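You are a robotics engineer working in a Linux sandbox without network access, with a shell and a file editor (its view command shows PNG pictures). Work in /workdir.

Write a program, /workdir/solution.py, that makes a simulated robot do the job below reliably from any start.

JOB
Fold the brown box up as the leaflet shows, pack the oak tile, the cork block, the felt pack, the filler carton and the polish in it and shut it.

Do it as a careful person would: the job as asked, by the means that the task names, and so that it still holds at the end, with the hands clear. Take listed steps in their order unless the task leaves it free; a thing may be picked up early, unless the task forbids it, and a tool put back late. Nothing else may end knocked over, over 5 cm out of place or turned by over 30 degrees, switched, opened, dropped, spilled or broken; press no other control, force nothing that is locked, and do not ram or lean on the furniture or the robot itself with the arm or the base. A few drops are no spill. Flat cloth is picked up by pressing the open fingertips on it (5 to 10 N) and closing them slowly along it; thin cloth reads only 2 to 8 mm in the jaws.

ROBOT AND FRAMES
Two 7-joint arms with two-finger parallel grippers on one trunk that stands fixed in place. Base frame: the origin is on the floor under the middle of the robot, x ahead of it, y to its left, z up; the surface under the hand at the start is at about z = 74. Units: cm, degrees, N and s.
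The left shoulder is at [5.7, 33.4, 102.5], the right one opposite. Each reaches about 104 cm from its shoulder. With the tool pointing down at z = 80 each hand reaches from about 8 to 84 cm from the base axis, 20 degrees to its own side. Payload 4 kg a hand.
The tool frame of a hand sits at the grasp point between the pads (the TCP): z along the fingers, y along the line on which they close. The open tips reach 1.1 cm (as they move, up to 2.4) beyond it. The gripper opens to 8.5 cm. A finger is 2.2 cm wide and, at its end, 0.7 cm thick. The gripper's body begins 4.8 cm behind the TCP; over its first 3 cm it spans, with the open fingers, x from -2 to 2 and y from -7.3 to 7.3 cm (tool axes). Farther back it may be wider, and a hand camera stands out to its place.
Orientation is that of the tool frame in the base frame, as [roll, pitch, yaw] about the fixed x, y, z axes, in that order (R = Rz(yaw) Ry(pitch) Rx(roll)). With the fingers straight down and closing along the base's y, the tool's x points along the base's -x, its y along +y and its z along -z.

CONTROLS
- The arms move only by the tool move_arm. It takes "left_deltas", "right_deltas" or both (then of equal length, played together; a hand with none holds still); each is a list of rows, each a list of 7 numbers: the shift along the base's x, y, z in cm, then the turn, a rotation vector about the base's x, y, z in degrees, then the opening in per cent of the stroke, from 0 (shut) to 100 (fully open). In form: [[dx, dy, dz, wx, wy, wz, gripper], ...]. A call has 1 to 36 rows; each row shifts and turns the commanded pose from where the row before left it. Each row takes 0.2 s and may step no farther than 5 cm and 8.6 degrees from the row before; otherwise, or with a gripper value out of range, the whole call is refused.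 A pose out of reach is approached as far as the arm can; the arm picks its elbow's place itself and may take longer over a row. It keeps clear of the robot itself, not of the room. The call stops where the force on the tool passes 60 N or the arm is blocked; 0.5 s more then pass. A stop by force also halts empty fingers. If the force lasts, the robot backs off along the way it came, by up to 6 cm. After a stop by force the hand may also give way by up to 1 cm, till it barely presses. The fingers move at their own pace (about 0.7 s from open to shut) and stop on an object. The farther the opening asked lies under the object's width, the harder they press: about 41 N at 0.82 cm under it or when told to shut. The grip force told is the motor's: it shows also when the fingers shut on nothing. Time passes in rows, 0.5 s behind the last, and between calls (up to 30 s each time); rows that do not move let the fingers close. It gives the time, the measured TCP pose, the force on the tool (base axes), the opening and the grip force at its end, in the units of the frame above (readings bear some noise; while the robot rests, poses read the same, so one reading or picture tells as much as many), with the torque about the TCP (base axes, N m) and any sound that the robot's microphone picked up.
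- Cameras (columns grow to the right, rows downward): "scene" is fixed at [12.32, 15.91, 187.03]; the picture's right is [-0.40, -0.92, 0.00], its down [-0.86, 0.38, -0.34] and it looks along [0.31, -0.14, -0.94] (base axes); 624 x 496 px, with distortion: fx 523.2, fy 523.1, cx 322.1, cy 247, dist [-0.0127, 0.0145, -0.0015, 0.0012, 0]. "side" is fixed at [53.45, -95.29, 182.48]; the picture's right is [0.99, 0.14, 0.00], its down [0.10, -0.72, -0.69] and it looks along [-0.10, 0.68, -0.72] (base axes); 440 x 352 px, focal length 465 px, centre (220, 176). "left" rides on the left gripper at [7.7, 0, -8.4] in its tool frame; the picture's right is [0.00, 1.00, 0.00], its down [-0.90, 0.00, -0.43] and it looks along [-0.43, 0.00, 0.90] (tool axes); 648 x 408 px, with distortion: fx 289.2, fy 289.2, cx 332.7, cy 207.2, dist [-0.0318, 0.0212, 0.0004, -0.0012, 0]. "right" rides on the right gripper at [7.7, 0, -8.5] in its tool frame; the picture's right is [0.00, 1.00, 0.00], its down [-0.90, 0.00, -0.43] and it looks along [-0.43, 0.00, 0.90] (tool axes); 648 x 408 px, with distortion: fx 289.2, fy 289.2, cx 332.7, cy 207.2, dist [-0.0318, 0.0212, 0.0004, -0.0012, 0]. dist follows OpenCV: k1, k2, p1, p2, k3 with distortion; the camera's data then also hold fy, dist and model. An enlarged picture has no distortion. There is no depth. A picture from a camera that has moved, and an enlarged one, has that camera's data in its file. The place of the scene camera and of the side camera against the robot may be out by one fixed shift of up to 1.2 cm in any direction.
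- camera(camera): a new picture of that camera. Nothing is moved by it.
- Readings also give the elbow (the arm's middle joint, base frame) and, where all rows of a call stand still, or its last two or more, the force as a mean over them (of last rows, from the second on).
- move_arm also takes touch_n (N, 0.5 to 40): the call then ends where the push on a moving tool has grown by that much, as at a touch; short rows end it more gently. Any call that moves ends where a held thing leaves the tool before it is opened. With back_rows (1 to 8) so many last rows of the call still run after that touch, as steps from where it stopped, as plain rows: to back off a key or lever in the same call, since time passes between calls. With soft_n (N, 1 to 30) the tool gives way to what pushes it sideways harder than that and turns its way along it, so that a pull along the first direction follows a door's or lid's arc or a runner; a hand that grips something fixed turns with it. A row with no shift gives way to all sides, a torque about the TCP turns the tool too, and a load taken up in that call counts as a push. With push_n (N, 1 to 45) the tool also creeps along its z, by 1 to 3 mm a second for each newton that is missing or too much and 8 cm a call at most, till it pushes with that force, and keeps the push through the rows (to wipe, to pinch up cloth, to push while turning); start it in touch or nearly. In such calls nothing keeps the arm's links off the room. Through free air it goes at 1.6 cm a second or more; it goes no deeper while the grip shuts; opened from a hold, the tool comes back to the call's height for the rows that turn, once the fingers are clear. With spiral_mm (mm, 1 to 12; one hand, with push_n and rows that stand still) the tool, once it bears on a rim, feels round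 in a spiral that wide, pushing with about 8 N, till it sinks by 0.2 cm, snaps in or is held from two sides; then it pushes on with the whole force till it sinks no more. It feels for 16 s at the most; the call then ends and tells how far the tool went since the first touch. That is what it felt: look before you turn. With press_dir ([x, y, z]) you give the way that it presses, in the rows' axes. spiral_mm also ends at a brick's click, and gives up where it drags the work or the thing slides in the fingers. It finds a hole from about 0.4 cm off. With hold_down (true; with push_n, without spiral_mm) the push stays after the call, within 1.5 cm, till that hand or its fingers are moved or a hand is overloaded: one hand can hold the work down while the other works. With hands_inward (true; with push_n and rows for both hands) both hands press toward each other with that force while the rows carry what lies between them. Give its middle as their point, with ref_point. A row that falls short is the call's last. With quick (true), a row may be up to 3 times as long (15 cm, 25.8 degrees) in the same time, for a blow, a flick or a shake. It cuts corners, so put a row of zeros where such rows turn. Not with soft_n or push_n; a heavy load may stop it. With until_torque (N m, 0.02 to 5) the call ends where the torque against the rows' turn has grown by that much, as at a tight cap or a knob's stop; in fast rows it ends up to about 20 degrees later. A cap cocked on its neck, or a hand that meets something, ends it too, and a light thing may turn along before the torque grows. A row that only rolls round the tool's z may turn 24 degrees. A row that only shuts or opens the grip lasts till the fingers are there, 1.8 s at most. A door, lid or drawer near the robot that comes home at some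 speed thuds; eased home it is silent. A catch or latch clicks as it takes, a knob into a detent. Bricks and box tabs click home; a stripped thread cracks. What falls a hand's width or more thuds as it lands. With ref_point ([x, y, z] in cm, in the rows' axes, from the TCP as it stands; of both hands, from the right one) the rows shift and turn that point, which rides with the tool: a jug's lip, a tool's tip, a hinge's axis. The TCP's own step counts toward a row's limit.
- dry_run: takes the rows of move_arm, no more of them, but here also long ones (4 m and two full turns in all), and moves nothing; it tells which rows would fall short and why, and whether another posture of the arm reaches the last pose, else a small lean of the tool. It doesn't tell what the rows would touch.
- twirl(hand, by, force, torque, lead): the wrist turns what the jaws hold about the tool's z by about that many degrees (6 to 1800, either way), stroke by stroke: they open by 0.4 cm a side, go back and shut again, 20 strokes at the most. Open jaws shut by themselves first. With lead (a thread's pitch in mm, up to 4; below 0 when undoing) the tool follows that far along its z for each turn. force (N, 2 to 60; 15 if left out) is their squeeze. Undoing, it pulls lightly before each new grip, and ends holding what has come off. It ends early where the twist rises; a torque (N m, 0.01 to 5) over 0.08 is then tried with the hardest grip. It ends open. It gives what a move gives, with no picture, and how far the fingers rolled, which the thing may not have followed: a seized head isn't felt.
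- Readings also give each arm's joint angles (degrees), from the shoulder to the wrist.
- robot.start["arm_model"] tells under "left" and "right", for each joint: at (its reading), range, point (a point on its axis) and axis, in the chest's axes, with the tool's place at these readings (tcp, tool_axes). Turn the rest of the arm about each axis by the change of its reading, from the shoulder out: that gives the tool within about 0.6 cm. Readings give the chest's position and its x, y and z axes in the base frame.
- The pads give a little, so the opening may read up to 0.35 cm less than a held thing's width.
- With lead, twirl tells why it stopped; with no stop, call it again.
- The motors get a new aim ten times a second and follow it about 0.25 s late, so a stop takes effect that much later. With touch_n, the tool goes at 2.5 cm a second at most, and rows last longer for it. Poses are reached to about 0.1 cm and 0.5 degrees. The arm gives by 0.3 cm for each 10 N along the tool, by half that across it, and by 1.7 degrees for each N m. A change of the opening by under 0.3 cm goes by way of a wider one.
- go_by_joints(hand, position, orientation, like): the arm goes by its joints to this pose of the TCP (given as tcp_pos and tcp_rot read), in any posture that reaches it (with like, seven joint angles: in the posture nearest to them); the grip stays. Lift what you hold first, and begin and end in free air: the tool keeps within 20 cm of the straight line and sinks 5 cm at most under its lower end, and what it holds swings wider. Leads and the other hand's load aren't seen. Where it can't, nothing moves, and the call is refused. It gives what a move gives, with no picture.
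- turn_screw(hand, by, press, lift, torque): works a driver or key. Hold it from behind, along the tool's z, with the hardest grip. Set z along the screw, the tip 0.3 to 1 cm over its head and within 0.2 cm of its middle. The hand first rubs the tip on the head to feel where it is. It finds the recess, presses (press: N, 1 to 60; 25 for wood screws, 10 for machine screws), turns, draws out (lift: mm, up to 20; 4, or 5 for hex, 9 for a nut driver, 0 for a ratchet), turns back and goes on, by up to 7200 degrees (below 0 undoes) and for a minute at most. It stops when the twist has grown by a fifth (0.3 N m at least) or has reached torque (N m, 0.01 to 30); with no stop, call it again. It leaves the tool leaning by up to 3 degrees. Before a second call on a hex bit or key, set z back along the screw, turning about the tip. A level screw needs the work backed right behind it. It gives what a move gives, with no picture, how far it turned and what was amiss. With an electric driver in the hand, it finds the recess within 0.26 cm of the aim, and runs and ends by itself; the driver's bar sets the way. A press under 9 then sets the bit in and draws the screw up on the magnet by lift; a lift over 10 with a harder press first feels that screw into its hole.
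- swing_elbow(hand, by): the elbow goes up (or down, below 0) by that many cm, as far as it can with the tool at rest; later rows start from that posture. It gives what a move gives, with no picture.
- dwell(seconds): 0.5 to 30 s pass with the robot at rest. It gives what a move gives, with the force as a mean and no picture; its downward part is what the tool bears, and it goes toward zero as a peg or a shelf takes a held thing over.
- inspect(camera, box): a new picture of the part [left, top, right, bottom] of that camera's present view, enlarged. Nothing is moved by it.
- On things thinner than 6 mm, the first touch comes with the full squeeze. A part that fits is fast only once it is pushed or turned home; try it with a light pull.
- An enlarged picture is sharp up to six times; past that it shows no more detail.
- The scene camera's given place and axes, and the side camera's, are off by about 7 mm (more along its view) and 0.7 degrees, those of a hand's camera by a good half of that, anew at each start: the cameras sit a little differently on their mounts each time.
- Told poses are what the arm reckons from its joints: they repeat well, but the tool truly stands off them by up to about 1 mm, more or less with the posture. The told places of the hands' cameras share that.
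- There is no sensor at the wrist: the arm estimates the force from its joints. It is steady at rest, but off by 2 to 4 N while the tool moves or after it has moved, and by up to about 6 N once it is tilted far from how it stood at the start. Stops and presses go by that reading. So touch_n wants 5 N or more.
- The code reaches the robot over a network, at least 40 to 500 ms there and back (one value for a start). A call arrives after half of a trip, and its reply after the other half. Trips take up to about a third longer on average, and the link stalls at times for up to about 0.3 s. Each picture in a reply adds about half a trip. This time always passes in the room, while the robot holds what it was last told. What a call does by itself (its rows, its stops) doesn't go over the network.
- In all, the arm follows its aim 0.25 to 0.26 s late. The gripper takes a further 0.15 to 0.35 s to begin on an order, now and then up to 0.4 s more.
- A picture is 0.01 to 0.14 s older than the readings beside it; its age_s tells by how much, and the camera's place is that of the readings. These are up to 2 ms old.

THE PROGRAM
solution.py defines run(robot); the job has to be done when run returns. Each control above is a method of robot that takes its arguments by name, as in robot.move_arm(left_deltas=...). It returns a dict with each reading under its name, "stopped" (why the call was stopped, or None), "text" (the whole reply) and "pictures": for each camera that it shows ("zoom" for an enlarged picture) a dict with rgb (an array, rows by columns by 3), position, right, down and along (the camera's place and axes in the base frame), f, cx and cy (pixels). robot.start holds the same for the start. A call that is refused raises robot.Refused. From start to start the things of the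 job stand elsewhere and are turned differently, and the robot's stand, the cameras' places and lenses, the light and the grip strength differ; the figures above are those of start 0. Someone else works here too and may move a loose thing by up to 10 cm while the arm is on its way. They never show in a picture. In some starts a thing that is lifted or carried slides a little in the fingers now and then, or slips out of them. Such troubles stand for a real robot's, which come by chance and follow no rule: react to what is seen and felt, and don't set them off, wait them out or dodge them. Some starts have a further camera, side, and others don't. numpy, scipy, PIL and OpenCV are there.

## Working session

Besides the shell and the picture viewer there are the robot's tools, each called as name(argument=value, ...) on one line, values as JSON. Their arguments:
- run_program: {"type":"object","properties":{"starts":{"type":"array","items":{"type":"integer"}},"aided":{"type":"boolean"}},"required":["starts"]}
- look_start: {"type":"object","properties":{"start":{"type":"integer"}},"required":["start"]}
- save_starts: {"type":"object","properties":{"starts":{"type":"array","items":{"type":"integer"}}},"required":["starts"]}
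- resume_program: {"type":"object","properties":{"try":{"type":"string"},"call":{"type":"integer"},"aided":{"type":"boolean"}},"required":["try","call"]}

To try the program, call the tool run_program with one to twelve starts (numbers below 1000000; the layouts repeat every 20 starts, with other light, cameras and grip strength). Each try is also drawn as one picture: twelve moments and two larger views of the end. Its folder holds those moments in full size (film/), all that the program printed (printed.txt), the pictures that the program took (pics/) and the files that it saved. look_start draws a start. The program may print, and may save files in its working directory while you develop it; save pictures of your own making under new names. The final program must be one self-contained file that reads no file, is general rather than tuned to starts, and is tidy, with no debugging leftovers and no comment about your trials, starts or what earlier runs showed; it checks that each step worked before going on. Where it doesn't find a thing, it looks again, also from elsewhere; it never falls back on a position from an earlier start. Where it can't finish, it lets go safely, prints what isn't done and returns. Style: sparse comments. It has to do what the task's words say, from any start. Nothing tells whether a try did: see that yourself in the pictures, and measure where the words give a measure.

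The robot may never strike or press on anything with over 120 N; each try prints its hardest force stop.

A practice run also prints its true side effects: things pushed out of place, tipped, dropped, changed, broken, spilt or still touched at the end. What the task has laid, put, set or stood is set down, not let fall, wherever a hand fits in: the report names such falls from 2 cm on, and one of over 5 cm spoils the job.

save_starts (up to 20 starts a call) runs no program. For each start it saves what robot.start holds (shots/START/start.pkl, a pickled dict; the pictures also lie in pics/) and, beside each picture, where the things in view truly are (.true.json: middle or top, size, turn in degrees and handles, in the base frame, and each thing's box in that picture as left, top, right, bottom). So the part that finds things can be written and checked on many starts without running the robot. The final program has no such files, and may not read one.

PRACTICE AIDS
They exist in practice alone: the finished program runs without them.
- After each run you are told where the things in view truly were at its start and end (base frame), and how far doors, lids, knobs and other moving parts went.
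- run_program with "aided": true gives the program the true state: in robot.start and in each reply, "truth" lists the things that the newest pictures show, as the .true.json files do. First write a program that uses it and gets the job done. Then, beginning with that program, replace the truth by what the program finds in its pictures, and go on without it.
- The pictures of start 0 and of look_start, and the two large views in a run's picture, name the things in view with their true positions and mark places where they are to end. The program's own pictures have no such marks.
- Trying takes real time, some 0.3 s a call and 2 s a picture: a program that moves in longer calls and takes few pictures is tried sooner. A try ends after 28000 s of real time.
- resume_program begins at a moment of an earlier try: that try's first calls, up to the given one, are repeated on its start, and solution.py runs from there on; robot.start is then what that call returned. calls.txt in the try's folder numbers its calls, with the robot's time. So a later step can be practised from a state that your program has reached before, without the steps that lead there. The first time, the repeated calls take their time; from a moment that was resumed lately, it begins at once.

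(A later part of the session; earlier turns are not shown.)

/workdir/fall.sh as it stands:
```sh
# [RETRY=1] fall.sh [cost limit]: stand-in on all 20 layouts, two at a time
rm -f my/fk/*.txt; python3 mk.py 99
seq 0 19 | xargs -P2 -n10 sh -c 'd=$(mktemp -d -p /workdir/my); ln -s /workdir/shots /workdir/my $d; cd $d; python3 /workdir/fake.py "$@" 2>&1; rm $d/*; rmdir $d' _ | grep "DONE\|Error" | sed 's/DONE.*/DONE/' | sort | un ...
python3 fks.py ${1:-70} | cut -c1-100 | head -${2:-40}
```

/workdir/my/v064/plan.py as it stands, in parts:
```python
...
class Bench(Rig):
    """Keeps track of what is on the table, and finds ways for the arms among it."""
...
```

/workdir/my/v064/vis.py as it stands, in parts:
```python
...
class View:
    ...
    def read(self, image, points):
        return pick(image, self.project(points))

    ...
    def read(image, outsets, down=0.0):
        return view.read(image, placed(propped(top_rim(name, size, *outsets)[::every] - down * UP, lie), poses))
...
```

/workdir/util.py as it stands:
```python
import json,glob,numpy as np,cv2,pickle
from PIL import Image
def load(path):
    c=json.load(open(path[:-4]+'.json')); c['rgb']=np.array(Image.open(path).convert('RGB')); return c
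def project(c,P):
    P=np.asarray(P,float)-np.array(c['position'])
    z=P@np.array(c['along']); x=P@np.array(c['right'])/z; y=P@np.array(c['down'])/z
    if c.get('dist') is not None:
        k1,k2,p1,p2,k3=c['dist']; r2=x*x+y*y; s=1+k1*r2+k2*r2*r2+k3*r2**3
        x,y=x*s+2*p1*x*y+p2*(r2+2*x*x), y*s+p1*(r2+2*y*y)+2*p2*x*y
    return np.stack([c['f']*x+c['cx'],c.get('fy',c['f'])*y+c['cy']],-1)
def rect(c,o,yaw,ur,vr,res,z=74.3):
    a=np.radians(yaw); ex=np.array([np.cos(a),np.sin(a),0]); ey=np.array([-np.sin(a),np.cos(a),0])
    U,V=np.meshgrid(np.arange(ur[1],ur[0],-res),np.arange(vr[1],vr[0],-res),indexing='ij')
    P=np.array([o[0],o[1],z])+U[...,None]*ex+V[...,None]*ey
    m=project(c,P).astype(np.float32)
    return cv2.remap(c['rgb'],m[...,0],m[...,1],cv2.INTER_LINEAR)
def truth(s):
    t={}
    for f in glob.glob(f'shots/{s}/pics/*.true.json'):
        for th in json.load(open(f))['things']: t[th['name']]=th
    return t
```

```bash
cd /workdir && cat fake.py && cat job.py
```

```text
# kinematic stand-in for the robot: min-norm IK, no contacts, vision replaced by truth.  usage: fake.py starts...
import pickle,numpy as np,sys,time,os
from util import truth
import solution as S
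Rot=S.Rot
class Chain:
    def __init__(s,m,chest):
        s.at=np.array(m['at']); s.lo,s.hi=np.array(m['range']).T; s.point=np.array(m['point'])+chest; s.axis=S.unit(m['axis'])
        s.tcp=np.array(m['tcp'])+chest; s.tool=Rot.from_matrix(np.array(m['tool_axes']).T).as_matrix()
    def forward(s,q):
        R,t=np.eye(3),np.zeros(3); P=[];A=[]
        for a,c,st in zip(s.axis,s.point,S.turn(s.axis*(q-s.at)[:,None])):
            P.append(R@c+t);A.append(R@a);t=t+R@(c-st@c);R=R@st
        return R@s.tcp+t,R@s.tool,np.array(P),np.array(A)
class Fake:
    class Refused(Exception): pass
    def __init__(s,start):
        s.start=st=pickle.load(open(f'shots/{start}/start.pkl','rb')); st['truth']=list(truth(start).values()); s.t=0; s.no=start
        s.arm={h:Chain(st['arm_model'][h],np.array(st['chest position'])) for h in S.HANDS}; s.geo={h:S.Arm(h,st) for h in S.HANDS}
        s.q={h:s.arm[h].at.copy() for h in S.HANDS}
        s.cmd={h:list(s.arm[h].forward(s.q[h])[:2]) for h in S.HANDS}; s.w={h:8.5 for h in S.HANDS}
    def reply(s,extra={}):
        r=dict(stopped=None,text='',time_s=s.t,pictures={},heard='click click',**extra)
        for h in S.HANDS:
            p,R,P,_=s.arm[h].forward(s.q[h])
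            r.update({h+'_tcp_pos':p,h+'_tcp_rot':Rot.from_matrix(R).as_euler('xyz',degrees=True),h+'_wrist_force':[0,0,0],h+'_joint angles':s.q[h].round(1),h+'_width':max(s.w[h],.3),h+'_gripper_force':20,h+'_elbow':P[3]})
        return r
    def track(s,h):
        a=s.arm[h]; q=s.q[h]; p,R=s.cmd[h]
        for _ in range(30):
            t,T,pts,ax=a.forward(q); err=np.r_[p-t,20*np.radians(S.rotvec(R@T.T))]
            if np.linalg.norm(err)<0.02: break
            J=np.vstack([np.cross(ax,t-pts).T,20*ax.T])
            q=np.clip(q+np.degrees(J.T@np.linalg.solve(J@J.T+1*np.eye(6),err)),a.lo,a.hi)
        s.q[h]=q; tip=t+2.4*T[:,2]
        s.sh[h]=s.geo[h].posture(tip,T,s.w[h],s.geo[h].swivel(pts[3],tip-33.4*T[:,2]))[2]
        return np.linalg.norm(err)
    sh={}
    def move_arm(s,**kw):
        hs=[h for h in S.HANDS if h+'_deltas' in kw]; extra={}; close=9; lim=set(); leaf=9
        for i in range(len(kw[hs[0]+'_deltas'])):
            s.t+=0.2
            for h in hs:
                r=kw[h+'_deltas'][i]; assert np.linalg.norm(r[:3])<=5 and np.linalg.norm(r[3:6])<=8.6 and 0<=r[6]<=100
                s.cmd[h]=[s.cmd[h][0]+r[:3],S.turn(r[3:6])@s.cmd[h][1]]; s.w[h]=r[6]*0.085
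                e=s.track(h)
                if e>0.3: extra[h+' out of reach']=f'row {i} {e:.1f}'
                lim|={h[0]+str(k+1) for k in range(7) if min(s.q[h][k]-s.arm[h].lo[k],s.arm[h].hi[k]-s.q[h][k])<1}
                leaf=min(leaf,(s.leaf.query(s.sh[h][:,:3])[0]-s.sh[h][:,3]).min())
            close=min(close,S.gap(s.sh['left'],s.sh['right']))
        if close<1: S.log(f'CLOSE {close:.1f}')
        if leaf<.5: S.log(f'LEAF {leaf:.1f}')
        if lim: S.log(f'LIMIT {lim}')
        if extra:
            for h in hs: s.cmd[h]=list(s.arm[h].forward(s.q[h])[:2])
        s.t+=0.65
        return s.reply(extra)
    def go_by_joints(s,hand,position,orientation,like):
        d=np.abs(s.q[hand]-like).max(); s.t+=1+d/18
        if d>70: S.log(f'BIGJOINT {d:.0f}')
        s.q[hand]=np.array(like); s.cmd[hand]=[np.array(position),Rot.from_euler('xyz',orientation,degrees=True).as_matrix()]; s.track(hand)
        return s.reply()
    def dwell(s,seconds): s.t+=seconds; return s.reply()
LEAF=pickle.load(open('my/leaf.pkl','rb'))
def survey(g):
    g.pose=S.true_pose(g); g.leaflet=LEAF[g.robot.robot.no]; g.robot.robot.leaf=S.cKDTree(S.placed(S.LEAFLET,g.leaflet))
    g.things={n:S.Thing(S.true_thing(g,n),S.SIZES[n],S.UP*0) for n in S.SIZES}; g.in_sight=set(S.SIZES)
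    g.go_to(g.plan({'left':g.lookouts('left')},lambda h,_:g.lookouts(h)))
def look(g,expected=None,**k): g.bends.update(expected or {}); return False
_slide=S.Job.slide
def slide(g,holder,shift):
    S.log(f'TROUBLE slide {shift.round()}'); _slide(g,holder,shift); p=holder.poses[1][0]; d=g.axes@shift
    if p[2]<1: g.pose=g.pose+d
    for n,t in g.things.items():
        if p[2]>1 and np.linalg.norm((g.to_box(t.pose)-p)[:2])<1: g.things[n]=t._replace(pose=t.pose+d)
S.Job.slide=slide; S.Job.slid=lambda *a:np.zeros(3)
S.Bench.survey=survey; S.Bench.look=look
_steps=S.Job.steps
def force(g,hand):
    g.robot.flip=not getattr(g.robot.robot,'flip',False); g.robot.robot.flip=g.robot.flip
    return np.array([0,-9.*g.robot.n,0]) if sys._getframe(1).f_code.co_name=='shut_lid' else np.zeros(3)
S.Rig.force=force
def steps(g):
    def twice(f):
        n=[int(os.environ.get('RETRY',0))]
        def step():
            f()
            if n[0]: n[0]-=1; raise S.Trouble('injected')
        return step
    return {k:f if 'pack' in k else twice(f) for k,f in _steps(g).items()}
S.Job.steps=steps
if __name__=='__main__':
    os.makedirs('my/fk',exist_ok=True)
    for st in sys.argv[1:]:
        S.LINES.clear(); print('START',st); S.run(Fake(int(st))); os.replace('log.txt',f'my/fk/{st}.txt')


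def posed(points, A, opening=0):
    return [(np.array(point, float), A, opening) for point in points]


def holds(hand, u, v, *further):
    """Ways for a shut hand to press the card on the table, and to go on to further points."""
    leans = grid([-24, -16, -8, 0, 8], OUTWARD[hand] * np.array([0, 8, 16, 24, 30]))
    return [Option(0.015 * lean @ lean, posed([(u, v, CRUISE), (u, v, CARD), *further], attitude(cam, lean)))
            for cam in (0, 90, 180, 270) for lean in leans]


def on_lid(u, *links, face=CARD / 2):
    """A place on the outer face of the back wall or of the lid; each link is a bend and a length."""
    point, total = np.array([u, WALL_V, CARD / 2]), 0.0
    for bend, length in links:
        total += bend
        ray = cos(total) * V + sin(total) * UP
        point = point + length * ray
    return point + face * np.cross(ray, U)


def with_room(choices):
    if choices[0].room < -0.8:
        raise Trouble('there is no room for the hand')
    return choices


class Job(Bench):
    """The steps of the job. Each raises Trouble unless it has worked."""

    def __init__(self, robot):
        super().__init__(robot)
        self.room_in_front = 8
        self.missed_grasps = 0

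    def press_point(self, holder, push):
        spot, A, _ = holder.poses[1]
        give = self.give(holder.hand) @ push
        return spot - sole(A) * UP + give / max(1, np.linalg.norm(give) / MOST_GIVE), A

    def hold_down(self, holder, push, first=None, second=None):
        """Puts the holding hand down in two moves, which the other hand may share."""
        spot, A = self.press_point(holder, np.zeros(3))
        self.move({holder.hand: [(spot + 0.8 * UP, A)], **(first or {})})
        way = [self.press_point(holder, -2 * UP), self.press_point(holder, push)]
        self.move({holder.hand: way, **(second or {})}, step=0.8)

    def slide(self, holder, shift):
        """Draws what is under the holding hand along the table."""
        self.hold_down(holder, -10 * UP)
        self.move({holder.hand: [self.aimed(holder.hand) + shift]}, step=0.8)
        self.rise()
        self.look()

    def make_room(self, plan, out):
        """Takes the hands to an edge of the card, sliding the card away from whatever lies too close to that edge."""
        work, holder = self.take_places(plan)
        if work.room < 0.1:
            self.slide(holder, -2.5 * out)
            work, holder = self.take_places(plan)
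        return work, holder

    def press_on(self, hand, goal, way, most):
        """Makes up for the arm's give until the tips are level with the goal along that way."""
        for _ in range(4):
            short = (goal - self.tip(hand)) @ way
            if short < 0.07 or -self.force(hand) @ way > most:
                break
            self.move({hand: [self.aimed(hand) + min(1.2 * short, 0.6) * way]})

    def check_bends(self, expected, slack):
        self.rise()
        self.look(expected)
        for name, bend in expected.items():
            if self.bends[name] < bend - slack:
                raise Trouble(f'the {name} is bent by only {self.bends[name]:.0f} degrees')

    def lift_edge(self, work, holder, hinge, out, width, angle, push, heave):
        """Presses the finger tips against a flat panel's edge and takes it up by friction."""
        hand, A = work.hand, work.poses[0][1]
        lead = at_height(leading_point(A, -out), sole(A))
        edge = hinge + width * out - lead
        C = self.give(hand)
        grounded = edge - (0.15 + 4 * C[2, 2]) * UP
        self.hold_down(holder, 0.45 * push * out - 40 * UP,
                       {hand: [(edge + 0.7 * out + 0.8 * UP, A)]}, {hand: [grounded + 0.7 * out]})
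        if self.tip(hand)[2] < edge[2] - 0.22:
            # The finger is beyond the table's edge.
            grounded = edge + 0.08 * UP
        way = [grounded + 0.7 * out, grounded - 0.5 * out, grounded - 0.1 * out - C @ (push * out)]
        self.move({hand: way}, step=0.7, rest=1)
        arc, lengths = [], np.append(np.arange(-0.15, 1, 0.2), np.arange(1.1, np.radians(angle) * width + 0.25, 0.5))
        for a in np.degrees(lengths / width):
            ray, normal = cos(a) * out + sin(a) * UP, cos(a) * UP - sin(a) * out
            arc.append(hinge + (width - 0.1) * ray - lead + C @ (heave * np.clip(a / 6, 0, 1) * normal - push * ray))
        self.move({hand: arc}, rest=1)

    def fold_panel(self, name, width, places, hold_spot, angle, seconds):
        """Lifts a flat panel at one of the places along it, and bends it so far that it stays up when it has sprung back."""
        _, out, crease, _ = PANELS[name]
        along = np.abs(np.cross(UP, out))
        options = []
        for place, flip, inward, aside in grid(places, [0, 180], range(0, 21, 4), range(-21, 22, 7)):
            hinge = crease * out + place * along
            points = [hinge + reach * out + z * UP for reach, z in ((width + 1.8, 7), (width + 1.8, 0), (1, 3.5), (-2, 1))]
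            options.append(Option(0.3 * abs(place - np.mean(places)) + 0.6 * inward + 0.03 * inward ** 2 + 0.02 * aside ** 2,
                                  posed(points, attitude(bearing(out) + flip, aside * along - inward * out)), hinge))

        def helps(hand, hinge):
            return holds(hand, *hold_spot(hinge @ along + 2 * OUTWARD[hand]))
        work, holder = self.make_room(lambda: self.plan(dict.fromkeys(HANDS, options), helps), out)
        hand, hinge, A = work.hand, work.detail, work.poses[0][1]
        if self.bends[name] < 20:
            self.lift_edge(work, holder, hinge, out, width, 48, 18, 5)
        else:
            self.hold_down(holder, 7 * out - 40 * UP)
        C = self.give(hand)
        shank = -unit((A[:, 2] @ out) * out + A[2, 2] * UP)

        def carrying(bend, push=0.0, heave=0.0):
            """The tips' place while the panel lies on the side of the fingers."""
            ray, normal = cos(bend) * out + sin(bend) * UP, cos(bend) * UP - sin(bend) * out
            edge = hinge + CARD / 2 * (UP - normal) + width * ray
            touch = edge - 1.1 * (shank if shank @ normal > 0 else ray)
            return touch - leading_point(A, -out) + C @ (heave * normal - push * ray)
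        low = at_height(carrying(16) + 0.5 * out, 0.2 - sole(A))
        way = [(self.tip(hand), A), carrying(45) + 0.9 * out + UP, low + 1.5 * UP + 0.3 * out, low]
        way += [carrying(a, np.interp(a, [45, 90], [6, 0]), np.interp(a, [20, 35, 130], [1, 5, 7]))
                for a in np.linspace(21, angle, 10)]
        self.move({hand: way}, step=1.8)
        until = self.last['time_s'] + seconds
        self.press_on(hand, carrying(angle), cos(angle) * UP - sin(angle) * out, 32)
        self.wait_until(until)
        self.move({hand: [carrying(a) for a in np.linspace(angle, 0.5 * angle, 5)[1:]] + [carrying(0.5 * angle) + out]})

    def fold_side(self, side):
        name = SIDES[side] + ' side'
        self.fold_panel(name, WALL, (-7, -3.5, 0, 3.5, 7), lambda v: (-5 * side, np.clip(v, -8, 8)), 154, 7)
        self.bends.update({f'{SIDES[side]} {end} ear': -40 for end in ('front', 'back')})
        self.check_bends({name: 90}, 15)

    def fold_wing(self, side):
        name = SIDES[side] + ' wing'
        self.fold_panel(name, WING, (22.5, 27, 31.5), lambda v: (-4.5 * side, np.clip(v, 19, 31)), 156, 7)
        self.check_bends({name: 94}, 14)

    def fold_flap(self):
        self.fold_panel('flap', FLAP, (-6, -3, 0, 3, 6), lambda u: (0.5 * u, 18), 100, 0)
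        self.check_bends({'flap': 51}, 20)

    def fold_ear(self, side, end):
        """Sweeps an ear round its crease, into the box."""
        def sweep(A):
            start = np.array([side * (15.8 + 4 * max(0, side * A[0, 2])), end * 12.4, 2.3])
            way = [at_height(start, 6), start]
            for a in np.linspace(-8, 162, 11):
                ray, normal = cos(a) * end * V - sin(a) * side * U, -sin(a) * end * V - cos(a) * side * U
                # The rising finger keeps the ear's lower edge out of the slots in the floor.
                height = np.interp(a, [5, 60, 115, 160], [1.8, 2.2, 3.7, 2.7])
                hinge = np.array([side * (SIDE_U + CARD), end * EAR_V, height])
                stout = max((PAD @ A.T @ normal).max(), 1.4 * abs(A[:, 1] @ normal)) + abs(A[:, 2] @ normal)
                way.append(hinge + 4.3 * ray - (stout + CARD / 2) * normal + A[:, 2])
            return posed(way + [way[-1] + 3.2 * ray], A)
        options = [Option(0.01 * (inward ** 2 + aside ** 2) + 2 * excess(inward, 0.5 * aside),
                          sweep(attitude(cam, [-side * inward, end * aside])))
                   for cam, inward, aside in grid(range(0, 360, 90), range(0, 29, 4), [8, 16, 24, 32])]
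        works = {hand: [option._replace(cost=option.cost + 20 * (OUTWARD[hand] != end)) for option in options]
                 for hand in HANDS}
        work, holder = self.take_places(lambda: self.plan(
            works, lambda hand, _: holds(hand, -6 * side, 3 * end) if OUTWARD[hand] == end else holds(hand, 0, -6 * end)))
        self.hold_down(holder, -28 * UP, {work.hand: work.poses[:2]})
        if self.move({work.hand: work.poses[2:-1]}, rest=14, touch_n=16):
            raise Trouble('the ear has caught on something')
        self.move({work.hand: work.poses[-1:]})
        self.check_bends({f'{SIDES[side]} {"back" if end > 0 else "front"} ear': 90}, 28)

    def raise_front(self):
        """Raises the front wall and bends the inner wall over the ears."""
        options = [Option(0.6 * abs(u) + 0.02 * aside ** 2,
                          posed([(u, -23, CRUISE), (u, -22.9, 0), (u, -12, 9), (u, -8, 5)], attitude(cam, [aside, 0])), u)
                   for u, cam, aside in grid([0, -2.5, 2.5, -5.65, 5.65, -8.6, 8.6], [90, 270], [-15, -8, 0, 8])]
        work, holder = self.make_room(lambda: self.plan({'right': options}, lambda hand, u: holds(hand, 0.55 * u, 6)), -V)
< truncated lines 280-329 >
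...s flat. A slight lift keeps the tabs from jamming on the floor."""
            self.persist({hand: [pad(-10.3 - pull, self.tip(hand)[2] + sole(A) + 0.15 + 0.2 * pull, 0)]}, rest=3)
            return self.reading(hand, 'width') < 1.3
        for _ in range(3):
            flat = any(map(pinch, (0.0, 0.5, 1.0, 1.5)))
            self.persist({hand: [pad(-8.8, 1, 3)]}, rest=3)
            if flat:
                break
        self.persist({hand: [pad(-8.8, 7, 3)]})
        if not flat:
            raise Trouble('the roll does not go flat')
        top = np.array([0, -10.2, WALL + CARD - sole(A)])
        self.move({hand: [(top + 1.5 * UP, A, 0)]}, rest=2)
        for push in (25, 35, 45):
            self.move({hand: [top, top - self.give(hand) @ (push * UP)]}, step=0.8, rest=8)
            if self.clicks >= 2:
                break
        self.bends.update(LOCKED)
        self.check_bends({'front wall': 90}, 10)
        if not self.clicks:
            raise Trouble('the tabs have not clicked')
        self.bends.update(LOCKED)
        self.fast.update(LOCKED)

    def raise_back(self):
        """Pinches the flap and draws the lid up taut, so that the back wall's crease takes the bend."""
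        def pinching(u, A, angle, opening=0):
            lid = min(0.35 * angle, 13.0)
            A = turn(0.19 * angle * U) @ A
            return on_lid(u, (angle - lid, WALL), (lid, LID), face=0) - 1.4 * A[:, 2], A, opening
        options = []
        for u, cam, aside in grid([0, -5], [0, 180], range(-30, 1, 6)):
            A = attitude(cam, [aside, 0])
            poses = [pinching(u, A, *stage) for stage in ((0, 7), (60, 0), (105, 0))]
            options.append(Option(0.01 * aside ** 2 + 0.1 * abs(u), posed([at_height(poses[0][0], 7)], A, 7) + poses, u))
        work, holder = self.take_places(lambda: self.plan({'left': options}, lambda hand, u: holds(hand, 0.5 * u, 0)))
        hand, pose = work.hand, partial(pinching, work.detail, work.poses[0][1])
        self.hold_down(holder, -32 * UP, {hand: [pose(0, 7)]})
        self.move({hand: [pose(0, opening) for opening in (5.1, 3.4, 1.7, 0)]}, rest=4)
        if not self.grips(hand):
            raise Trouble('the flap is not between the fingers')
        C = self.give(hand)
        way = [(p + C @ (4 * unit((p - WALL_V * V) * [0, 1, 1])), A) for p, A, _ in map(pose, np.linspace(0, 105, 11))]
        self.move({hand: way}, step=2.0, rest=25)
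        self.move({hand: [pose(angle) for angle in (92, 80, 68)]})
        p, A, _ = pose(66)
        self.move({hand: [(p, A, 6)] * 4 + [p - 5 * A[:, 2]]})
        self.bends.update({'flap': 34, 'lid': -2})
        self.check_bends({'back wall': 30}, 15)

    def grasps(self, hand, name, shift=0 * UP):
        """Ways to take a thing across its width and to set it into its place, leaning about the line between the pads."""
        pose, size, lie = self.things[name]
        centre, yaw = at_height(self.to_box(pose), lie[2]) + shift, pose[2] - self.pose[2]
        slope = turn(turn(yaw * UP) @ at_height(lie, 0))
        *slot, slot_yaw = SLOTS[name]
        width, options = size[1], []
        for cam, lean, flip, room in grid(yaw + np.arange(0, 360, 30 if name == TIN else 90 if size[0] == width else 180),
                                          range(-36, 37, 9), [0, 180], [2.2, 1.2]):
            A, B = (attitude(way, lean * heading(way)) for way in (cam, slot_yaw + flip))
            above = (0.3 - sole(A)) * UP
            take = centre + slope @ (above + shortening(width) * A[:, 2])
            put = np.append(slot, CARD) + above + shortening(width) * B[:, 2]
            poses = posed([take + 6 * slope @ UP, take], slope @ A, width + room)
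            poses += posed([put + 7 * UP, put], B, width + 0.7)
            cost = 0.03 * lean ** 2 + 12 * (2.2 - room) + excess(0, OUTWARD[hand] * centre[1])
            options.append(Option(cost, poses, len(options)))
        return options

    def uncover(self):
        """Draws the box off what may lie under its raised lid, into the room that the front wall has left."""
        if self.room_in_front:
            works = {hand: holds(hand, 0, self.room_in_front, CARD * UP) for hand in HANDS}
            holder, _ = self.take_places(lambda: self.plan_alone(works, self.obstacles()))
            shift, self.room_in_front = -self.room_in_front * V, 0
            self.slide(holder, shift)

    def free_up(self, name):
        """Slides a thing that cannot be taken where it lies to where it can. That lays one flat that stands too tall."""
        top, obstacles, (pose, (_, _, height), _) = self.top(name, 0), self.obstacles(but=name), self.things[name]
        tree, along = cKDTree(obstacles), heading(pose[2] - self.pose[2])

        def cost(shift):
            way = [top + s * self.axes @ shift for s in (0.5, 1)]
            foot = way[1] - height * UP
            ground = max(sum(view.read(view.likeness[kind], foot).mean() for kind in ('table', 'card', name))
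                         for view in self.views)
            grasp = min(self.rank(hand, self.grasps(hand, name, shift), obstacles)[0].cost for hand in HANDS)
            return (np.linalg.norm(shift) + grasp + 200 * excess(1, tree.query(way)[0].min()) + 300 * excess(0.8, ground)
                    + 100 * self.under_lid(name, shift) + 100 * (height > WALL) * abs(unit(shift) @ along))
        shift = min((length * heading(way) for length, way in grid([3, 6, 11], range(0, 360, 45))), key=cost)
        middle = self.to_box(top.mean(0))
        # The raised lid sinks to the table under the finger.
        spot = at_height(middle, min(middle[2], CARD + height)) if middle[1] > WALL_V else middle
        options = [Option(0.01 * lean @ lean, posed([middle + 4 * UP, spot, spot + shift], attitude(cam, lean)))
                   for cam in range(0, 360, 90) for lean in grid(range(-36, 13, 12), range(-24, 25, 12))]
        choices = self.plan_alone(dict.fromkeys(HANDS, options), obstacles)
        self.go_to(with_room(choices))
        if not self.look():
            self.slide(choices[0], shift)

    def pick_up(self, name):
        def plan():
            return self.plan_alone({hand: self.grasps(hand, name) for hand in HANDS}, self.obstacles(but=name))

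        def awkward():
            return self.under_lid(name) or self.things[name].size[2] > WALL
        if not (name in self.things or self.seek(name)) or self.under_lid(name):
            self.uncover()
        if name not in self.things:
            raise Trouble('it is not to be seen')
        work = plan()[0]
        if work.cost > 75 or work.room < 0.1 or awkward() or self.missed_grasps > 1:
            self.missed_grasps = 0
            self.free_up(name)
        work, helper = self.take_places(lambda: with_room(plan()))
        if awkward():
            raise Trouble('it lies under the lid or stands on its edge')
        work = work._replace(poses=self.grasps(work.hand, name)[work.detail].poses)
        hand, (over, take, _, _), size = work.hand, work.poses, self.things.pop(name).size
        if name not in self.in_sight:
            raise Trouble('it is no longer there')
        self.missed_grasps += 1
        self.move({hand: [over, take[0] + 2.5 * unit(over[0] - take[0])]}, step=2.0)
        self.move({hand: [take]}, step=0.5, touch_n=10)
        if self.tip(hand)[2] > take[0][2] + 0.7:
            raise Trouble('the fingers have met something on their way down')
        self.move({hand: [(self.aimed(hand), None, size[1] - 0.7)]}, rest=3)
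        if not self.grips(hand) or self.reading(hand, 'width') > size[1] + 0.25:
            self.move({hand: [(self.aimed(hand), None, take[2])]}, rest=3)
            raise Trouble('it is not squarely and alone between the fingers')
        self.missed_grasps = 0
        return size, work, helper

    def slid(self, name, size, work):
        """How far the held thing lies off the middle of the pads, beyond what its place has room for."""
        put, A, _ = work.poses[3]
        view = next(view for view in self.views if view.camera == work.hand)
        middle = at_height(SLOTS[name], CARD) + self.tip(work.hand) - put
        pose = at_height(self.to_base(middle), self.pose[2] + SLOTS[name][2])
        pose, score = locate_thing(view, view.likeness[name], name, size, pose, 0, middle[2])
        along = unit(at_height(A[:, 0], 0))
        offset = (score > 0.5) * (self.to_box(pose) - middle) @ along
        return (offset - np.clip(offset, -0.6, 0.6)) * along

    def put_in(self, name, size, work, helper):
        hand, (_, _, above, (put, A, opening)) = work.hand, work.poses
        self.reach({hand: Goal(*above[:2], self.opening[hand], work.swivel),
                    helper.hand: Goal(*helper.poses[0], helper.swivel)})
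        self.look()
        put = put - self.slid(name, size, work)
        self.move({hand: [at_height(put, above[0][2]), (put + 3 * UP, A)]}, step=2.0)
        if not self.grips(hand):
            raise Slip('it has slipped from the fingers')
        self.move({hand: [put - 0.3 * UP]}, step=0.4, touch_n=7)
        self.move({hand: [(self.tip(hand), None, opening)]}, rest=3)
        self.move({hand: [self.aimed(hand) - 3 * A[:, 2]]})
        self.rise([hand], 12)
        self.things[name] = Thing(at_height(self.to_base(put), self.pose[2] + SLOTS[name][2]), size, CARD * UP)
        self.astray.discard(name)

    def in_place(self, name):
        return name in self.things and np.abs(self.to_box(self.things[name].pose) - SLOTS[name])[:2].max() < 1.2

    def pack(self, name):
        self.put_in(name, *self.pick_up(name))
        self.look({'back wall': 30})
        if not (name in self.in_sight or self.seek(name)) or not self.in_place(name):
            raise Trouble('it is not in its place')

    def check_packing(self):
        for name in SIZES:
            if not self.in_place(name):
                self.pack(name)
        self.things.clear()

    def shut_lid(self):
        """Swings the lid over, pushes its flap in behind the front wall and presses the lid home."""
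        if self.failed:
            self.look({'lid': 60, 'back wall': 87, 'flap': 60})
        low = np.clip(self.bends['back wall'] + 0.8 * self.bends['lid'] - 15, 8, 30)

        def sweep(u, A):
            way = [on_lid(u, (wall, WALL), (0, LID)) + 2.8 * A[:, 2] for wall in np.linspace(low, 48, 4)]
            stages = (54, 6, 17.5), (72, 4, 16), (84, 6, 9), (92, 12, 7.5), (92, 25, 6.2), (92, 40, 5.2), (93, 55, 5.2)
            way += [on_lid(u, (wall, WALL), (lid, s)) for wall, lid, s in stages]
            return np.maximum(np.array([way[0] + 4 * V] + way) - leading_point(A, -V), [-np.inf, -np.inf, 1.5])

        def tucks(hand, u):
            on_wall = [(u / 2, -10.9, CRUISE), (u / 2, -10.9, WALL - 0.53)]
            return [Option(0.02 * aside ** 2, posed(on_wall, attitude(270, [aside, -33]))
                           + posed([(u / 2, -17.5, 4.5)], attitude(270, [aside, 0]))) for aside in (0, -6, -12)]
        options = []
        for u, aside in grid([0, -3, -6], range(-24, 1, 6)):
            A = attitude(90, [aside, 35])
            options.append(Option(0.03 * aside ** 2 + abs(u), posed([*sweep(u, A), (u, -3, 6)], A), u))
        work, helper = self.take_places(lambda: self.plan({'left': options}, tucks))
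        u, A, (before, B, _) = work.detail, work.poses[0][1], helper.poses[2]

        def pressing(lid, s, push):
            return on_lid(u, (92, WALL), (lid, s)) - leading_point(A, V) - self.give('left') @ (push * UP)
        self.hold_down(helper, -20 * UP)
        self.move({'left': work.poses[:-1]}, step=2.0)
        p = self.tip('right')
        self.move({'right': [p, p + UP, before + 2.5 * UP, (before, B)]})
        self.move({'left': [pressing(lid, 3, 6) for lid in (62, 72)]}, step=0.5)
        C, D = self.give('left'), self.give('right')
        backstop, top = self.aimed('left'), np.array([before[0], -10.2, WALL + CARD - sole(B)])
        self.move({'right': [before + 1.5 * V]})
        idle = self.force('right')
        stages = (2, -3.3, -0.7), (4, -2.3, 0.6), (7, 0, 0.6)
        self.move({'left': [backstop - C @ (push * V) for push, _, _ in stages],
                   'right': [top + [0, v, z] + D @ (push * V) for push, v, z in stages]}, step=0.4, rest=2)
        if (idle - self.force('right')) @ V < 3 and self.bends['lid'] < 75:
            raise Trouble('the finger has missed the flap')
        guide = top + D @ (4 * V - 20 * UP)
        self.move({'right': [guide]}, step=0.6)
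        p = self.tip('left')
        self.move({'left': [p, p + 2 * UP, pressing(56, 14, 0)]})
        for lid, lean in ((68, 0), (72, 5), (75, 10), (78, 12), (81, 12)):
            self.move({'left': [pressing(lid, 14, 5)], 'right': [(guide, turn(lean * U) @ B)]}, step=0.8)
        p = self.tip('right')
        self.move({'right': [p, p + 0.5 * UP - 0.6 * V, p + UP - 3 * V]}, step=1.0)
        self.move({'left': [pressing(87.5, 14.3, 4)]}, step=0.8, rest=30)
        self.bends.update({'back wall': 90, 'lid': 90, 'flap': 90})
        self.rise(height=16)
        self.go_to_lookouts(-90)
        self.check_bends({'lid': 90}, 8)

    def steps(self):
        return {'fold the near side up': partial(self.fold_side, -1),
                'fold the far side up': partial(self.fold_side, 1),
                'fold the far front ear in': partial(self.fold_ear, 1, -1),
                'fold the near front ear in': partial(self.fold_ear, -1, -1),
                'fold the far back ear in': partial(self.fold_ear, 1, 1),
                'fold the near back ear in': partial(self.fold_ear, -1, 1),
                'raise the front wall': self.raise_front,
                'lock the front wall': self.lock_front,
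                'fold the near wing up': partial(self.fold_wing, -1),
                'fold the far wing up': partial(self.fold_wing, 1),
                'fold the flap up': self.fold_flap,
                'raise the back wall': self.raise_back,
                **{'pack the ' + name: partial(self.pack, name) for name in SIZES},
                'check the packing': self.check_packing,
                'shut the lid': self.shut_lid}

    def attempt(self, title, step):
        self.failed = []
        for tries in range(7):
            try:
                if tries:
                    self.look()
                step()
                return True
            except Trouble as trouble:
                print(f'Could not {title}: {trouble}')
                self.failed += self.chosen
                self.let_go()
        return False


def run(robot):
    job = Job(robot)
    steps = {'find the box': job.survey, **job.steps()}
    for title, step in list(steps.items()):
        if not job.attempt(title, step):
            print('Not done: ' + ', '.join(steps))
            return
        del steps[title]
    print('The box is folded, packed and shut.')
```

```bash
cd /workdir && sed -n 165,235p job.py
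```

```text
            return posed(way + [way[-1] + 3.2 * ray], A)
        options = [Option(0.01 * (inward ** 2 + aside ** 2) + 2 * excess(inward, 0.5 * aside),
                          sweep(attitude(cam, [-side * inward, end * aside])))
                   for cam, inward, aside in grid(range(0, 360, 90), range(0, 29, 4), [8, 16, 24, 32])]
        works = {hand: [option._replace(cost=option.cost + 20 * (OUTWARD[hand] != end)) for option in options]
                 for hand in HANDS}
        work, holder = self.take_places(lambda: self.plan(
            works, lambda hand, _: holds(hand, -6 * side, 3 * end) if OUTWARD[hand] == end else holds(hand, 0, -6 * end)))
        self.hold_down(holder, -28 * UP, {work.hand: work.poses[:2]})
        if self.move({work.hand: work.poses[2:-1]}, rest=14, touch_n=16):
            raise Trouble('the ear has caught on something')
        self.move({work.hand: work.poses[-1:]})
        self.check_bends({f'{SIDES[side]} {"back" if end > 0 else "front"} ear': 90}, 28)

    def raise_front(self):
        """Raises the front wall and bends the inner wall over the ears."""
        options = [Option(0.6 * abs(u) + 0.02 * aside ** 2,
                          posed([(u, -23, CRUISE), (u, -22.9, 0), (u, -12, 9), (u, -8, 5)], attitude(cam, [aside, 0])), u)
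                   for u, cam, aside in grid([0, -2.5, 2.5, -5.65, 5.65, -8.6, 8.6], [90, 270], [-15, -8, 0, 8])]
        work, holder = self.make_room(lambda: self.plan({'right': options}, lambda hand, u: holds(hand, 0.55 * u, 6)), -V)
        hand, u, A = work.hand, work.detail, work.poses[0][1]
        hinge, width = np.array([u + leading_point(A, V)[0], -WALL_V, 0]), INNER_EDGE - WALL_V + CARD * (4 < abs(u) < 7.3)
        if self.bends['front wall'] < 15:
            self.lift_edge(work, holder, hinge, -V, width, 33, 11, 2.5)
            self.take_views()
            bend = locate_bend(self.views, self.pose, {**self.bends, 'front wall': 15}, 'front wall')
            if bend < 15 and self.force(hand) @ V > -4:
                raise Trouble('its edge has not come up')
            self.call('dwell', seconds=2)
            stages, slack = [(8, 22), (20, 36), (35, 40), (52, 42), (68, 44, 3.6)], 11
        else:
            self.hold_down(holder, -5 * V - 40 * UP)
            stages, slack = [(wall, 90 - wall, -1.2) for wall in (20, 40, 60, 80)] + [(86, 55, 1.5)], 22

        def pushing(wall, curl, reach=4.2):
            """The tips' place at that reach from the wall's top crease; a short reach makes that crease take the bend."""
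            top = hinge + CARD / 2 * UP + WALL * (sin(wall) * UP - cos(wall) * V)
            ray = sin(wall + curl) * UP - cos(wall + curl) * V
            touch = top + (5.3 * ray - 1.2 * UP if wall + curl < 90 else reach * ray) - CARD / 2 * np.cross(ray, U)
            return touch - leading_point(A, V if wall + curl <= 180 else -V)
        low = np.array([u, -WALL_V - width - 1.7, 0.05 - sole(A)])
        self.move({hand: [(self.tip(hand), A), self.tip(hand) - 1.5 * V + UP, low + 4 * UP, low + 0.5 * UP, low]})
        stages += [(80, 52, 3), (85, 70, 3), (86, 92, 5.3), (88, 107, 3.5)]
        self.move({hand: [low + V] + [pushing(*stage) for stage in stages]}, step=0.9, rest=15)
        self.rise([hand], 12)
        self.check_bends({'front wall': 51, 'wall top': 53}, slack)

    def lock_front(self):
        """Rolls the front wall with one finger on either side of it, pinches the roll flat and presses the tabs home."""
        def inner_pad(A, v, z, opening, tilt=0):
            spin = turn(tilt * U)
            return np.array([0, v, z - sole(A)]) - spin @ [0, opening / 2, shortening(opening)], spin @ A, opening
        stages = [(v, z, 5.8)
                  for v, z in ((-16, 12), (-16, 7.8), (-12.7, 7.8), (-9.9, 7.9), (-8.2, 6.8), (-7.2, 5.2), (-7.2, 3))]
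        if self.failed:
            # A wall that is curled already has to be raised by the outer finger.
            stages = [(v, z, 8.5, 40) for v, z in ((-14.5, 12.5), (-14.5, 6.8), (-12.5, 6.3), (-9.5, 6.3), (-8.3, 6.6))]
            stages += [(-7.6, 7.2, 7.5, 40), (-7, 7.2, 6, 40), (-6.9, 5.6, 5, 28), (-7, 3.9, 4.4, 10)]
        stages += [(-7.4, 2, 4), (-8.2, 1, 2.8)]
        options = [Option(0.02 * aside ** 2, [inner_pad(attitude(cam, [aside, 0]), *stage) for stage in stages])
                   for cam, aside in grid([0, 180], [-15, -8, 0])]
        work, holder = self.take_places(lambda: self.plan({'right': options}, lambda hand, _: holds(hand, 0, 6)))
        hand, A = work.hand, work.poses[-1][1]
        pad = partial(inner_pad, A)
        self.hold_down(holder, -5 * V - 40 * UP, {hand: work.poses[:2]})
        for pose in work.poses[2:]:
            self.persist({hand: [pose]}, step=1.0)

        def pinch(pull):
            """Tells whether the roll is flat. A slight lift keeps the tabs from jamming on the floor."""
            self.persist({hand: [pad(-10.3 - pull, self.tip(hand)[2] + sole(A) + 0.15 + 0.2 * pull, 0)]}, rest=3)
```

```bash
cd /workdir && cat plan.py
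```

```text
Thing = namedtuple('Thing', 'pose size lie')
Sighting = namedtuple('Sighting', 'fitness merit thing')
Option = namedtuple('Option', 'cost poses detail', defaults=[None])
Route = namedtuple('Route', 'cost way swivels spheres touchy')
Choice = namedtuple('Choice', 'cost hand poses detail swivel spheres room')


class Bench(Rig):
    """Keeps track of what is on the table, and finds ways for the arms among it."""

    def __init__(self, robot):
        super().__init__(robot)
        self.offsets = {camera: np.zeros(6) for camera in robot.start['pictures']}
        self.views = [View(camera, picture, self.offsets) for camera, picture in robot.start['pictures'].items()]
        self.former_views = []
        self.bends = dict.fromkeys(PANELS, 0.0)
        self.fast = set()
        self.things = {}
        self.in_sight, self.astray, self.never_seen = set(), set(), set(SIZES)
        self.leaflet = None
        self.chosen, self.failed = (), []

    def take_views(self):
        self.former_views = self.views
        self.views = [View(camera, self.call('camera', camera=camera)['pictures'][camera], self.offsets)
                      for camera in self.offsets]

    def find_box(self, span=(12.5, 12.5, 37.5)):
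        """Tells whether the box is in the pictures."""
        guess = locate_box(self.views, self.pose, self.bends, span)
        guesses = [self.pose] + [guess] * differ(guess, self.pose, (1.2, 1.2, 3))
        fits = [fit_box(self.views, guess, self.bends, self.fast) for guess in guesses]
        pose, bends, count = max(fits, key=lambda fit: fit[2])
        if count > 50:
            self.pose, self.bends = pose, bends
        return count > 50

    def pixels(self, view, *kinds, off=()):
        """The pixels that look like one of the kinds, off the leaflet, the upright panels and the given things."""
        panels = [placed(SLABS[name] @ R.T + t, self.pose)
                  for name, (R, t) in frames(self.bends).items() if abs(R[2, 2]) < 0.7]
        things = [self.top(name, 0) for name in off]
        covered = view.cover([placed(LEAFLET[LEAFLET[:, 2] > 2], self.leaflet)] + panels + things)
        return np.minimum(sum(view.likeness[kind] for kind in kinds), 1 - covered)

    def flat_sightings(self, name, known, span):
        for view in self.views:
            own, level = self.pixels(view, name, off=set(self.things) - {name}), 0
            pose, score = locate_thing(view, own, name, known.size, known.pose, span, level)
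            u, v, _ = self.to_box(pose)
            if abs(u) < SIDE_U and -WALL_V < v < FLAP_V:
                level = CARD
                pose, score = locate_thing(view, own, name, known.size, pose, 0, level)
            score *= view.trust(pose)
            yield Sighting(score, score, Thing(pose, known.size, level * UP))

    def fallen_sightings(self, name, known, span):
        """A fallen thing may stand on its side or lie aslant on something, and the tin may show its bare base."""
        kinds = [name] + ['metal'] * (name == TIN)
        sights = [(view, self.pixels(view, *kinds), self.pixels(view, 'table', 'card'))
                  for view in self.views + self.former_views]
        length, width, height = SIZES[name]
        sizes = [SIZES[name]] + [(length, height, width)] * (name != TIN)
        for (view, own, _), size in product(sights[:len(self.views)], sizes):
            pose, score = locate_thing(view, own, name, size, known.pose, span, known.lie[2])
            if score > 0.3:
                top = at_height(pose, TABLE + known.lie[2] + size[2])
                pose, lie, area = locate_fallen(sights, name, size, top, pose[2], view.position)
                score = fitness(view, own, name, size, [pose], lie)[0] * view.trust(pose)
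                yield Sighting(score, area, Thing(pose, size, lie))

    def find_thing(self, name, span=13):
        known = self.things.get(name, Thing(self.pose, SIZES[name], np.zeros(3)))
        sightings = self.fallen_sightings if name in self.astray else self.flat_sightings
        good = [sighting for sighting in sightings(name, known, span) if sighting.fitness > (0.67 if span > 13 else 0.55)]
        self.in_sight.discard(name)
        if good:
            self.things[name] = max(good, key=lambda sighting: sighting.merit).thing
            self.in_sight.add(name)
            self.never_seen.discard(name)

    def look(self, expected=()):
        """Finds the box, the bends that were worked on and the things anew. Tells whether anything has moved."""
        pose, things = self.pose, dict(self.things)
        self.take_views()
        for _ in range(2 if expected else 1):
            self.bends.update(expected)
            for name in expected:
                self.bends[name] = locate_bend(self.views, self.pose, self.bends, name)
            if not self.find_box() and not self.find_box((35, 35, 60)):
                raise Trouble('the box is not to be seen')
        for name in things:
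            self.find_thing(name)
        for name in sorted(self.never_seen):
            self.find_thing(name, 70)
        return differ(self.pose, pose, (1, 1, 3)) or len(self.things) > len(things) or any(
            differ(new.pose[:2], old.pose[:2], 1.7) or differ(new.lie, old.lie, (20, 20, 1.7)) or new.size != old.size
            for new, old in zip(self.things.values(), things.values()))

    def survey(self):
        """Looks at the blank with the hands turned two ways, which also tells how the cameras sit on their mounts."""
        before = None
        for cam in (90, 0, 90, 0, None):
            if self.find_box((22.5, 35, 45)):
                self.leaflet = locate_leaflet(self.views, self.pose)
                place = fit_box([view for view in self.views if view.camera == 'scene'], self.pose, self.bends)[0]
                if before and not differ(place, before[0], (0.6, 0.6, 1)):
                    self.pose = fit_box(before[1] + self.views, self.pose, self.bends, calibrate=True)[0]
                    break
                before = place, self.views
            if cam is None:
                raise Trouble('the box blank is not to be found')
            self.go_to_lookouts(cam)
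            self.take_views()
        self.leaflet = locate_leaflet(before[1] + self.views, self.pose)
        for views in (before[1], self.views):
            self.views = views
            for name in SIZES:
                self.find_thing(name, 70)

    def seek(self, name):
        """Looks for a lost thing from several places. Tells whether it was found."""
        self.astray.add(name)
        for cam, spread in ((90, 0), (90, 22), (0, 12), (-90, 8)):
            self.go_to_lookouts(cam, spread)
            self.look({'back wall': 30})
            self.find_thing(name, 70)
            if name in self.in_sight:
                return True
        return False

    def top(self, name, *outsets):
        pose, size, lie = self.things[name]
        return placed(propped(top_rim(name, size, *outsets), lie), pose)

    def raised_card(self, panels):
        points = np.vstack([part for name, part in zip(PANELS, folded(FIELDS, self.bends)) if name in panels])
        return placed(points[points[:, 2] > 1], self.pose)

    def under_lid(self, name, shift=0 * UP):
        apart = self.raised_card(('lid', 'flap'))[:, None] - self.top(name, 0) - self.axes @ shift
        return bool(np.any((np.linalg.norm(apart[..., :2], axis=-1) < 1.2) & (apart[..., 2] > 1.5)))

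    def obstacles(self, box=True, but=None):
        """Points in the base frame on the leaflet, the things and, if asked, the box's raised panels."""
        parts = [np.zeros((1, 3))]
        if self.leaflet is not None:
            parts.append(placed(LEAFLET - 0.5 * U, self.leaflet))
        parts += [self.top(name, 0, -1, -2) - down * UP for name in self.things if name != but for down in (0, 1)]
        if box:
            ground = {'back wall', 'lid'} if but in self.astray and not self.under_lid(but) else set()
            parts.append(self.raised_card(set(PANELS) - ground))
        return np.vstack(parts)

    def rank(self, hand, options, obstacles):
        """Weighs each option with each place of the elbow, and sorts them."""
        tips, attitudes, openings = (np.array([[pose[k] for pose in option.poses] for option in options]) for k in range(3))
        tree, choices = cKDTree(obstacles), []
        for swivel, dislike in SWIVELS.items():
            joints, strain, spheres = self.posture(hand, tips, attitudes, openings, swivel)
            room = (tree.query(spheres[..., :3], distance_upper_bound=8)[0] - spheres[..., 3]).min(-1)
            roll = np.abs(joints[:, 0, 6] - self.reading(hand, 'joint angles')[6])
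            wound = np.ptp(joints, axis=1).max(-1) > 300
            costs = (strain + 40 * excess(0.8, room)).max(1) + dislike + 0.03 * roll + 100 * wound
            for tip, A, _ in (choice.poses[0] for choice in self.failed if choice.hand == hand):
                costs += 6 * (np.abs(tips[:, 0] - tip).max(1) < 1) + 6 * (np.abs(attitudes[:, 0] - A).max((1, 2)) < 0.1)
            choices += [Choice(option.cost + cost, hand, option.poses, option.detail, swivel, shape.reshape(-1, 4), least)
                        for option, cost, shape, least in zip(options, costs, spheres, room.min(1))]
        return sorted(choices, key=lambda choice: choice.cost)

    def plan(self, works, helps, obstacles=None):
        """Picks one hand's option from works, and the other's from helps(hand, detail), so that they go together."""
        obstacles = self.obstacles(box=False) if obstacles is None else obstacles
        least, best, helpers = np.inf, None, {}
        for hand, options in works.items():
            for work in self.rank(hand, options, obstacles)[:30]:
                if work.cost > least:
                    break
                key = hand, str(work.detail)
                if key not in helpers:
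                    helpers[key] = self.rank(OTHER[hand], helps(OTHER[hand], work.detail), self.obstacles())
                for helper in helpers[key]:
                    if work.cost + helper.cost > least:
                        break
                    room = gap(work.spheres, helper.spheres)
                    cost = work.cost + helper.cost + 15 * excess(3, room) + excess(7, room)
                    if cost < least:
                        least, best = cost, (work, helper)
        return best

    def plan_alone(self, works, obstacles):
        return self.plan(works, lambda hand, _: self.lookouts(hand), obstacles)

    @staticmethod
    def lookouts(hand, cam=90, spread=0):
        """Places over the hand's own end of the box."""
        out = OUTWARD[hand]
        return [Option(0.3 * (abs(u) + v), [(np.array([u, 6 + out * (16 + spread + v), 18.0]), attitude(-out * cam), 0)])
                for u in (6, 0, -6, -12) for v in (0, 8, 16)]

    def route(self, hand, goal, roll, count, bulge, obstacles):
        """A way that bulges aside and clears the obstacles. It is touchy if a straying elbow would straighten the wrist."""
        share = np.linspace(0, 1, count)[:, None]
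        p, A = self.aimed(hand), self.att(hand)
        tips = p + share * (goal.tip - p) + np.sqrt(sin(180 * share).clip(0)) * bulge
        attitudes = turn(share * rotvec_between(A[:, 2], goal.attitude[:, 2])) @ A @ turn(share * roll * UP)
        swivels = np.linspace(self.swivel(hand), goal.swivel, count)
        widest = max(goal.opening, self.opening[hand])
        spheres = self.posture(hand, tips, attitudes, widest, swivels)[2][:, :len(HAND_SHAPE) - 3, None]
        near = np.linalg.norm(spheres[..., :2] - obstacles[:, :2], axis=-1) < spheres[..., 3] + 4
        need = tips[:, 2] + (near * (obstacles[:, 2] + 2 + spheres[..., 3] - spheres[..., 2])).max((1, 2))
        raised = np.where(need > tips[:, 2], need, 0)
        tips[:, 2] = np.max([need, np.append(raised[1:], 0), np.append(0, raised[:-1])], 0)
        _, strain, spheres = self.posture(hand, tips, attitudes, goal.opening, swivels)
        cost = strain.max() + 0.3 * np.linalg.norm(bulge) + 0.3 * tips[:, 2].max()
        bend = min(self.posture(hand, tips, attitudes, 0, swivels + stray)[0][:, 5].min() for stray in (-30, -15, 15, 30))
        way = [(tip, A, goal.opening) for tip, A in zip(tips, attitudes)] + [goal.tip]
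        return Route(cost, way, swivels, spheres[1:-1], bend < 18)

    def travel(self, goals):
        rolls, count = {}, 4
        for hand, goal in goals.items():
            A = self.att(hand)
            tilt = rotvec_between(A[:, 2], goal.attitude[:, 2])
            roll = bearing(goal.attitude[:, 0] @ turn(tilt) @ A)
            wanted = OUTWARD[hand] * (self.posture(hand, *goal)[0][6] - self.reading(hand, 'joint angles')[6])
            rolls[hand] = roll + 360 * round((wanted - roll) / 360)
            rows = max(np.linalg.norm([*tilt, rolls[hand]]) / 8.2, np.linalg.norm(goal.tip - self.aimed(hand)) / 3.5)
            count = max(count, int(rows) + 2)
        obstacles = self.obstacles()
        routes = [[self.route(hand, goals[hand], rolls[hand], count, np.array([u, OUTWARD[hand] * v, 0]), obstacles)
                   for u, v in ((0, 0), (0, 8), (-8, 0), (8, 0), (-8, 10), (0, 18))] for hand in HANDS]
        pairs = list(product(*routes))
        left, right = pairs[np.argmin([a.cost + b.cost + 10 * excess(4, gap(a.spheres, b.spheres)) for a, b in pairs])]
        stride = 5 if left.touchy or right.touchy else count + 1
        for end in range(stride, count + 1 + stride, stride):
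            self.move({'left': left.way[end - stride:end], 'right': right.way[end - stride:end]}, step=4.8)
            for hand, route in zip(HANDS, (left, right)):
                self.set_elbow(hand, route.swivels[min(end, count - 1)])
                self.settle(hand)

    def reach(self, goals):
        """Takes both hands to their goals through free air."""
        self.rise()
        for hand in HANDS:
            self.settle(hand)
            joints = self.reading(hand, 'joint angles')
            if joints[5] < 0 or (joints[1] < 0 and abs(joints[0]) > 45):
                self.rise([hand], 24)
                self.unwind(hand)
        self.travel(goals)

    def settle(self, hand):
        """In free air, takes the hand's measured pose for its aim if the two have come apart."""
        (p, R), (q, S) = self.aim[hand], self.measured(hand)
        if np.linalg.norm(p - q) > 0.5 or np.linalg.norm(rotvec(R @ S.T)) > 2:
            self.aim[hand] = q, S

    def go_to(self, choices):
        self.chosen = choices
        self.reach({choice.hand: Goal(*choice.poses[0], choice.swivel) for choice in choices})

    def go_to_lookouts(self, *how):
        self.go_to(self.plan({'left': self.lookouts('left', *how)}, lambda hand, _: self.lookouts(hand, *how)))

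    def take_places(self, plan):
        """Goes to the first poses of what plan() picks and looks; plans anew if something was moved meanwhile."""
        for _ in range(4):
            choices = plan()
            self.go_to(choices)
            if not self.look():
                return choices
        raise Trouble('things keep moving')

    def let_go(self):
        """Sets down or frees whatever the hands hold, and lifts them off the work, the one that holds it down last."""
        for hand in sorted(HANDS, key=lambda hand: -self.tip(hand)[2] - 5 * self.reading(hand, 'width')):
            try:
                if self.grips(hand):
                    width = self.reading(hand, 'width')
                    if width > 1.4:
                        with suppress(Trouble):
                            self.move({hand: [at_height(self.tip(hand), -1)]}, step=0.5, touch_n=8)
                    self.move({hand: [(self.tip(hand), None, width + 1.2)]}, rest=4)
                self.move({hand: [self.tip(hand), self.tip(hand) - 3 * self.att(hand)[:, 2]]})
                self.rise([hand])
            except Trouble as trouble:
                print(f'The {hand} hand did not get clear: {trouble}')
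```

```bash
cd /workdir && python3 - <<'E'
s=open('fake.py').read()
s=s.replace("S.Bench.survey=survey; S.Bench.look=look\n","S.Bench.survey=survey; S.Bench.look=look; S.Bench.take_views=lambda g:None; S.locate_bend=lambda *a:30\n")
open('fake.py','w').write(s)
E
time sh fall.sh 200 6 2>&1 | tail -30; ls extra.py 2>&1
```

```text
     20 DONE
4 5 LEAF 0.4
5 0 BIGJOINT 86
5 4 l c25 [-16.1,-12.4,6]A(180;4,-8) sw32 r9.0 + r c19 [6,-3,9]A(-0;8,-16) sw52 r0.5 gap1.7
5 19 BIGJOINT 71
8 19 LIMIT {'r7'}
8 19 LIMIT {'r7'}
ls: cannot access 'extra.py': No such file or directory
real	3m56.228s
user	7m16.960s
sys	0m3.172s
```

```bash
cd /workdir && python3 mk.py final && mkdir -p my/v071 && cp geo.py vis.py rig.py plan.py job.py solution.py my/v071/ && wc -l solution.py && python3 -m pyflakes solution.py 2>&1 | head; grep -n "open(\|pickle\|truth" solution.py
```

```text
1467 solution.py
python3.13: No module named pyflakes
```

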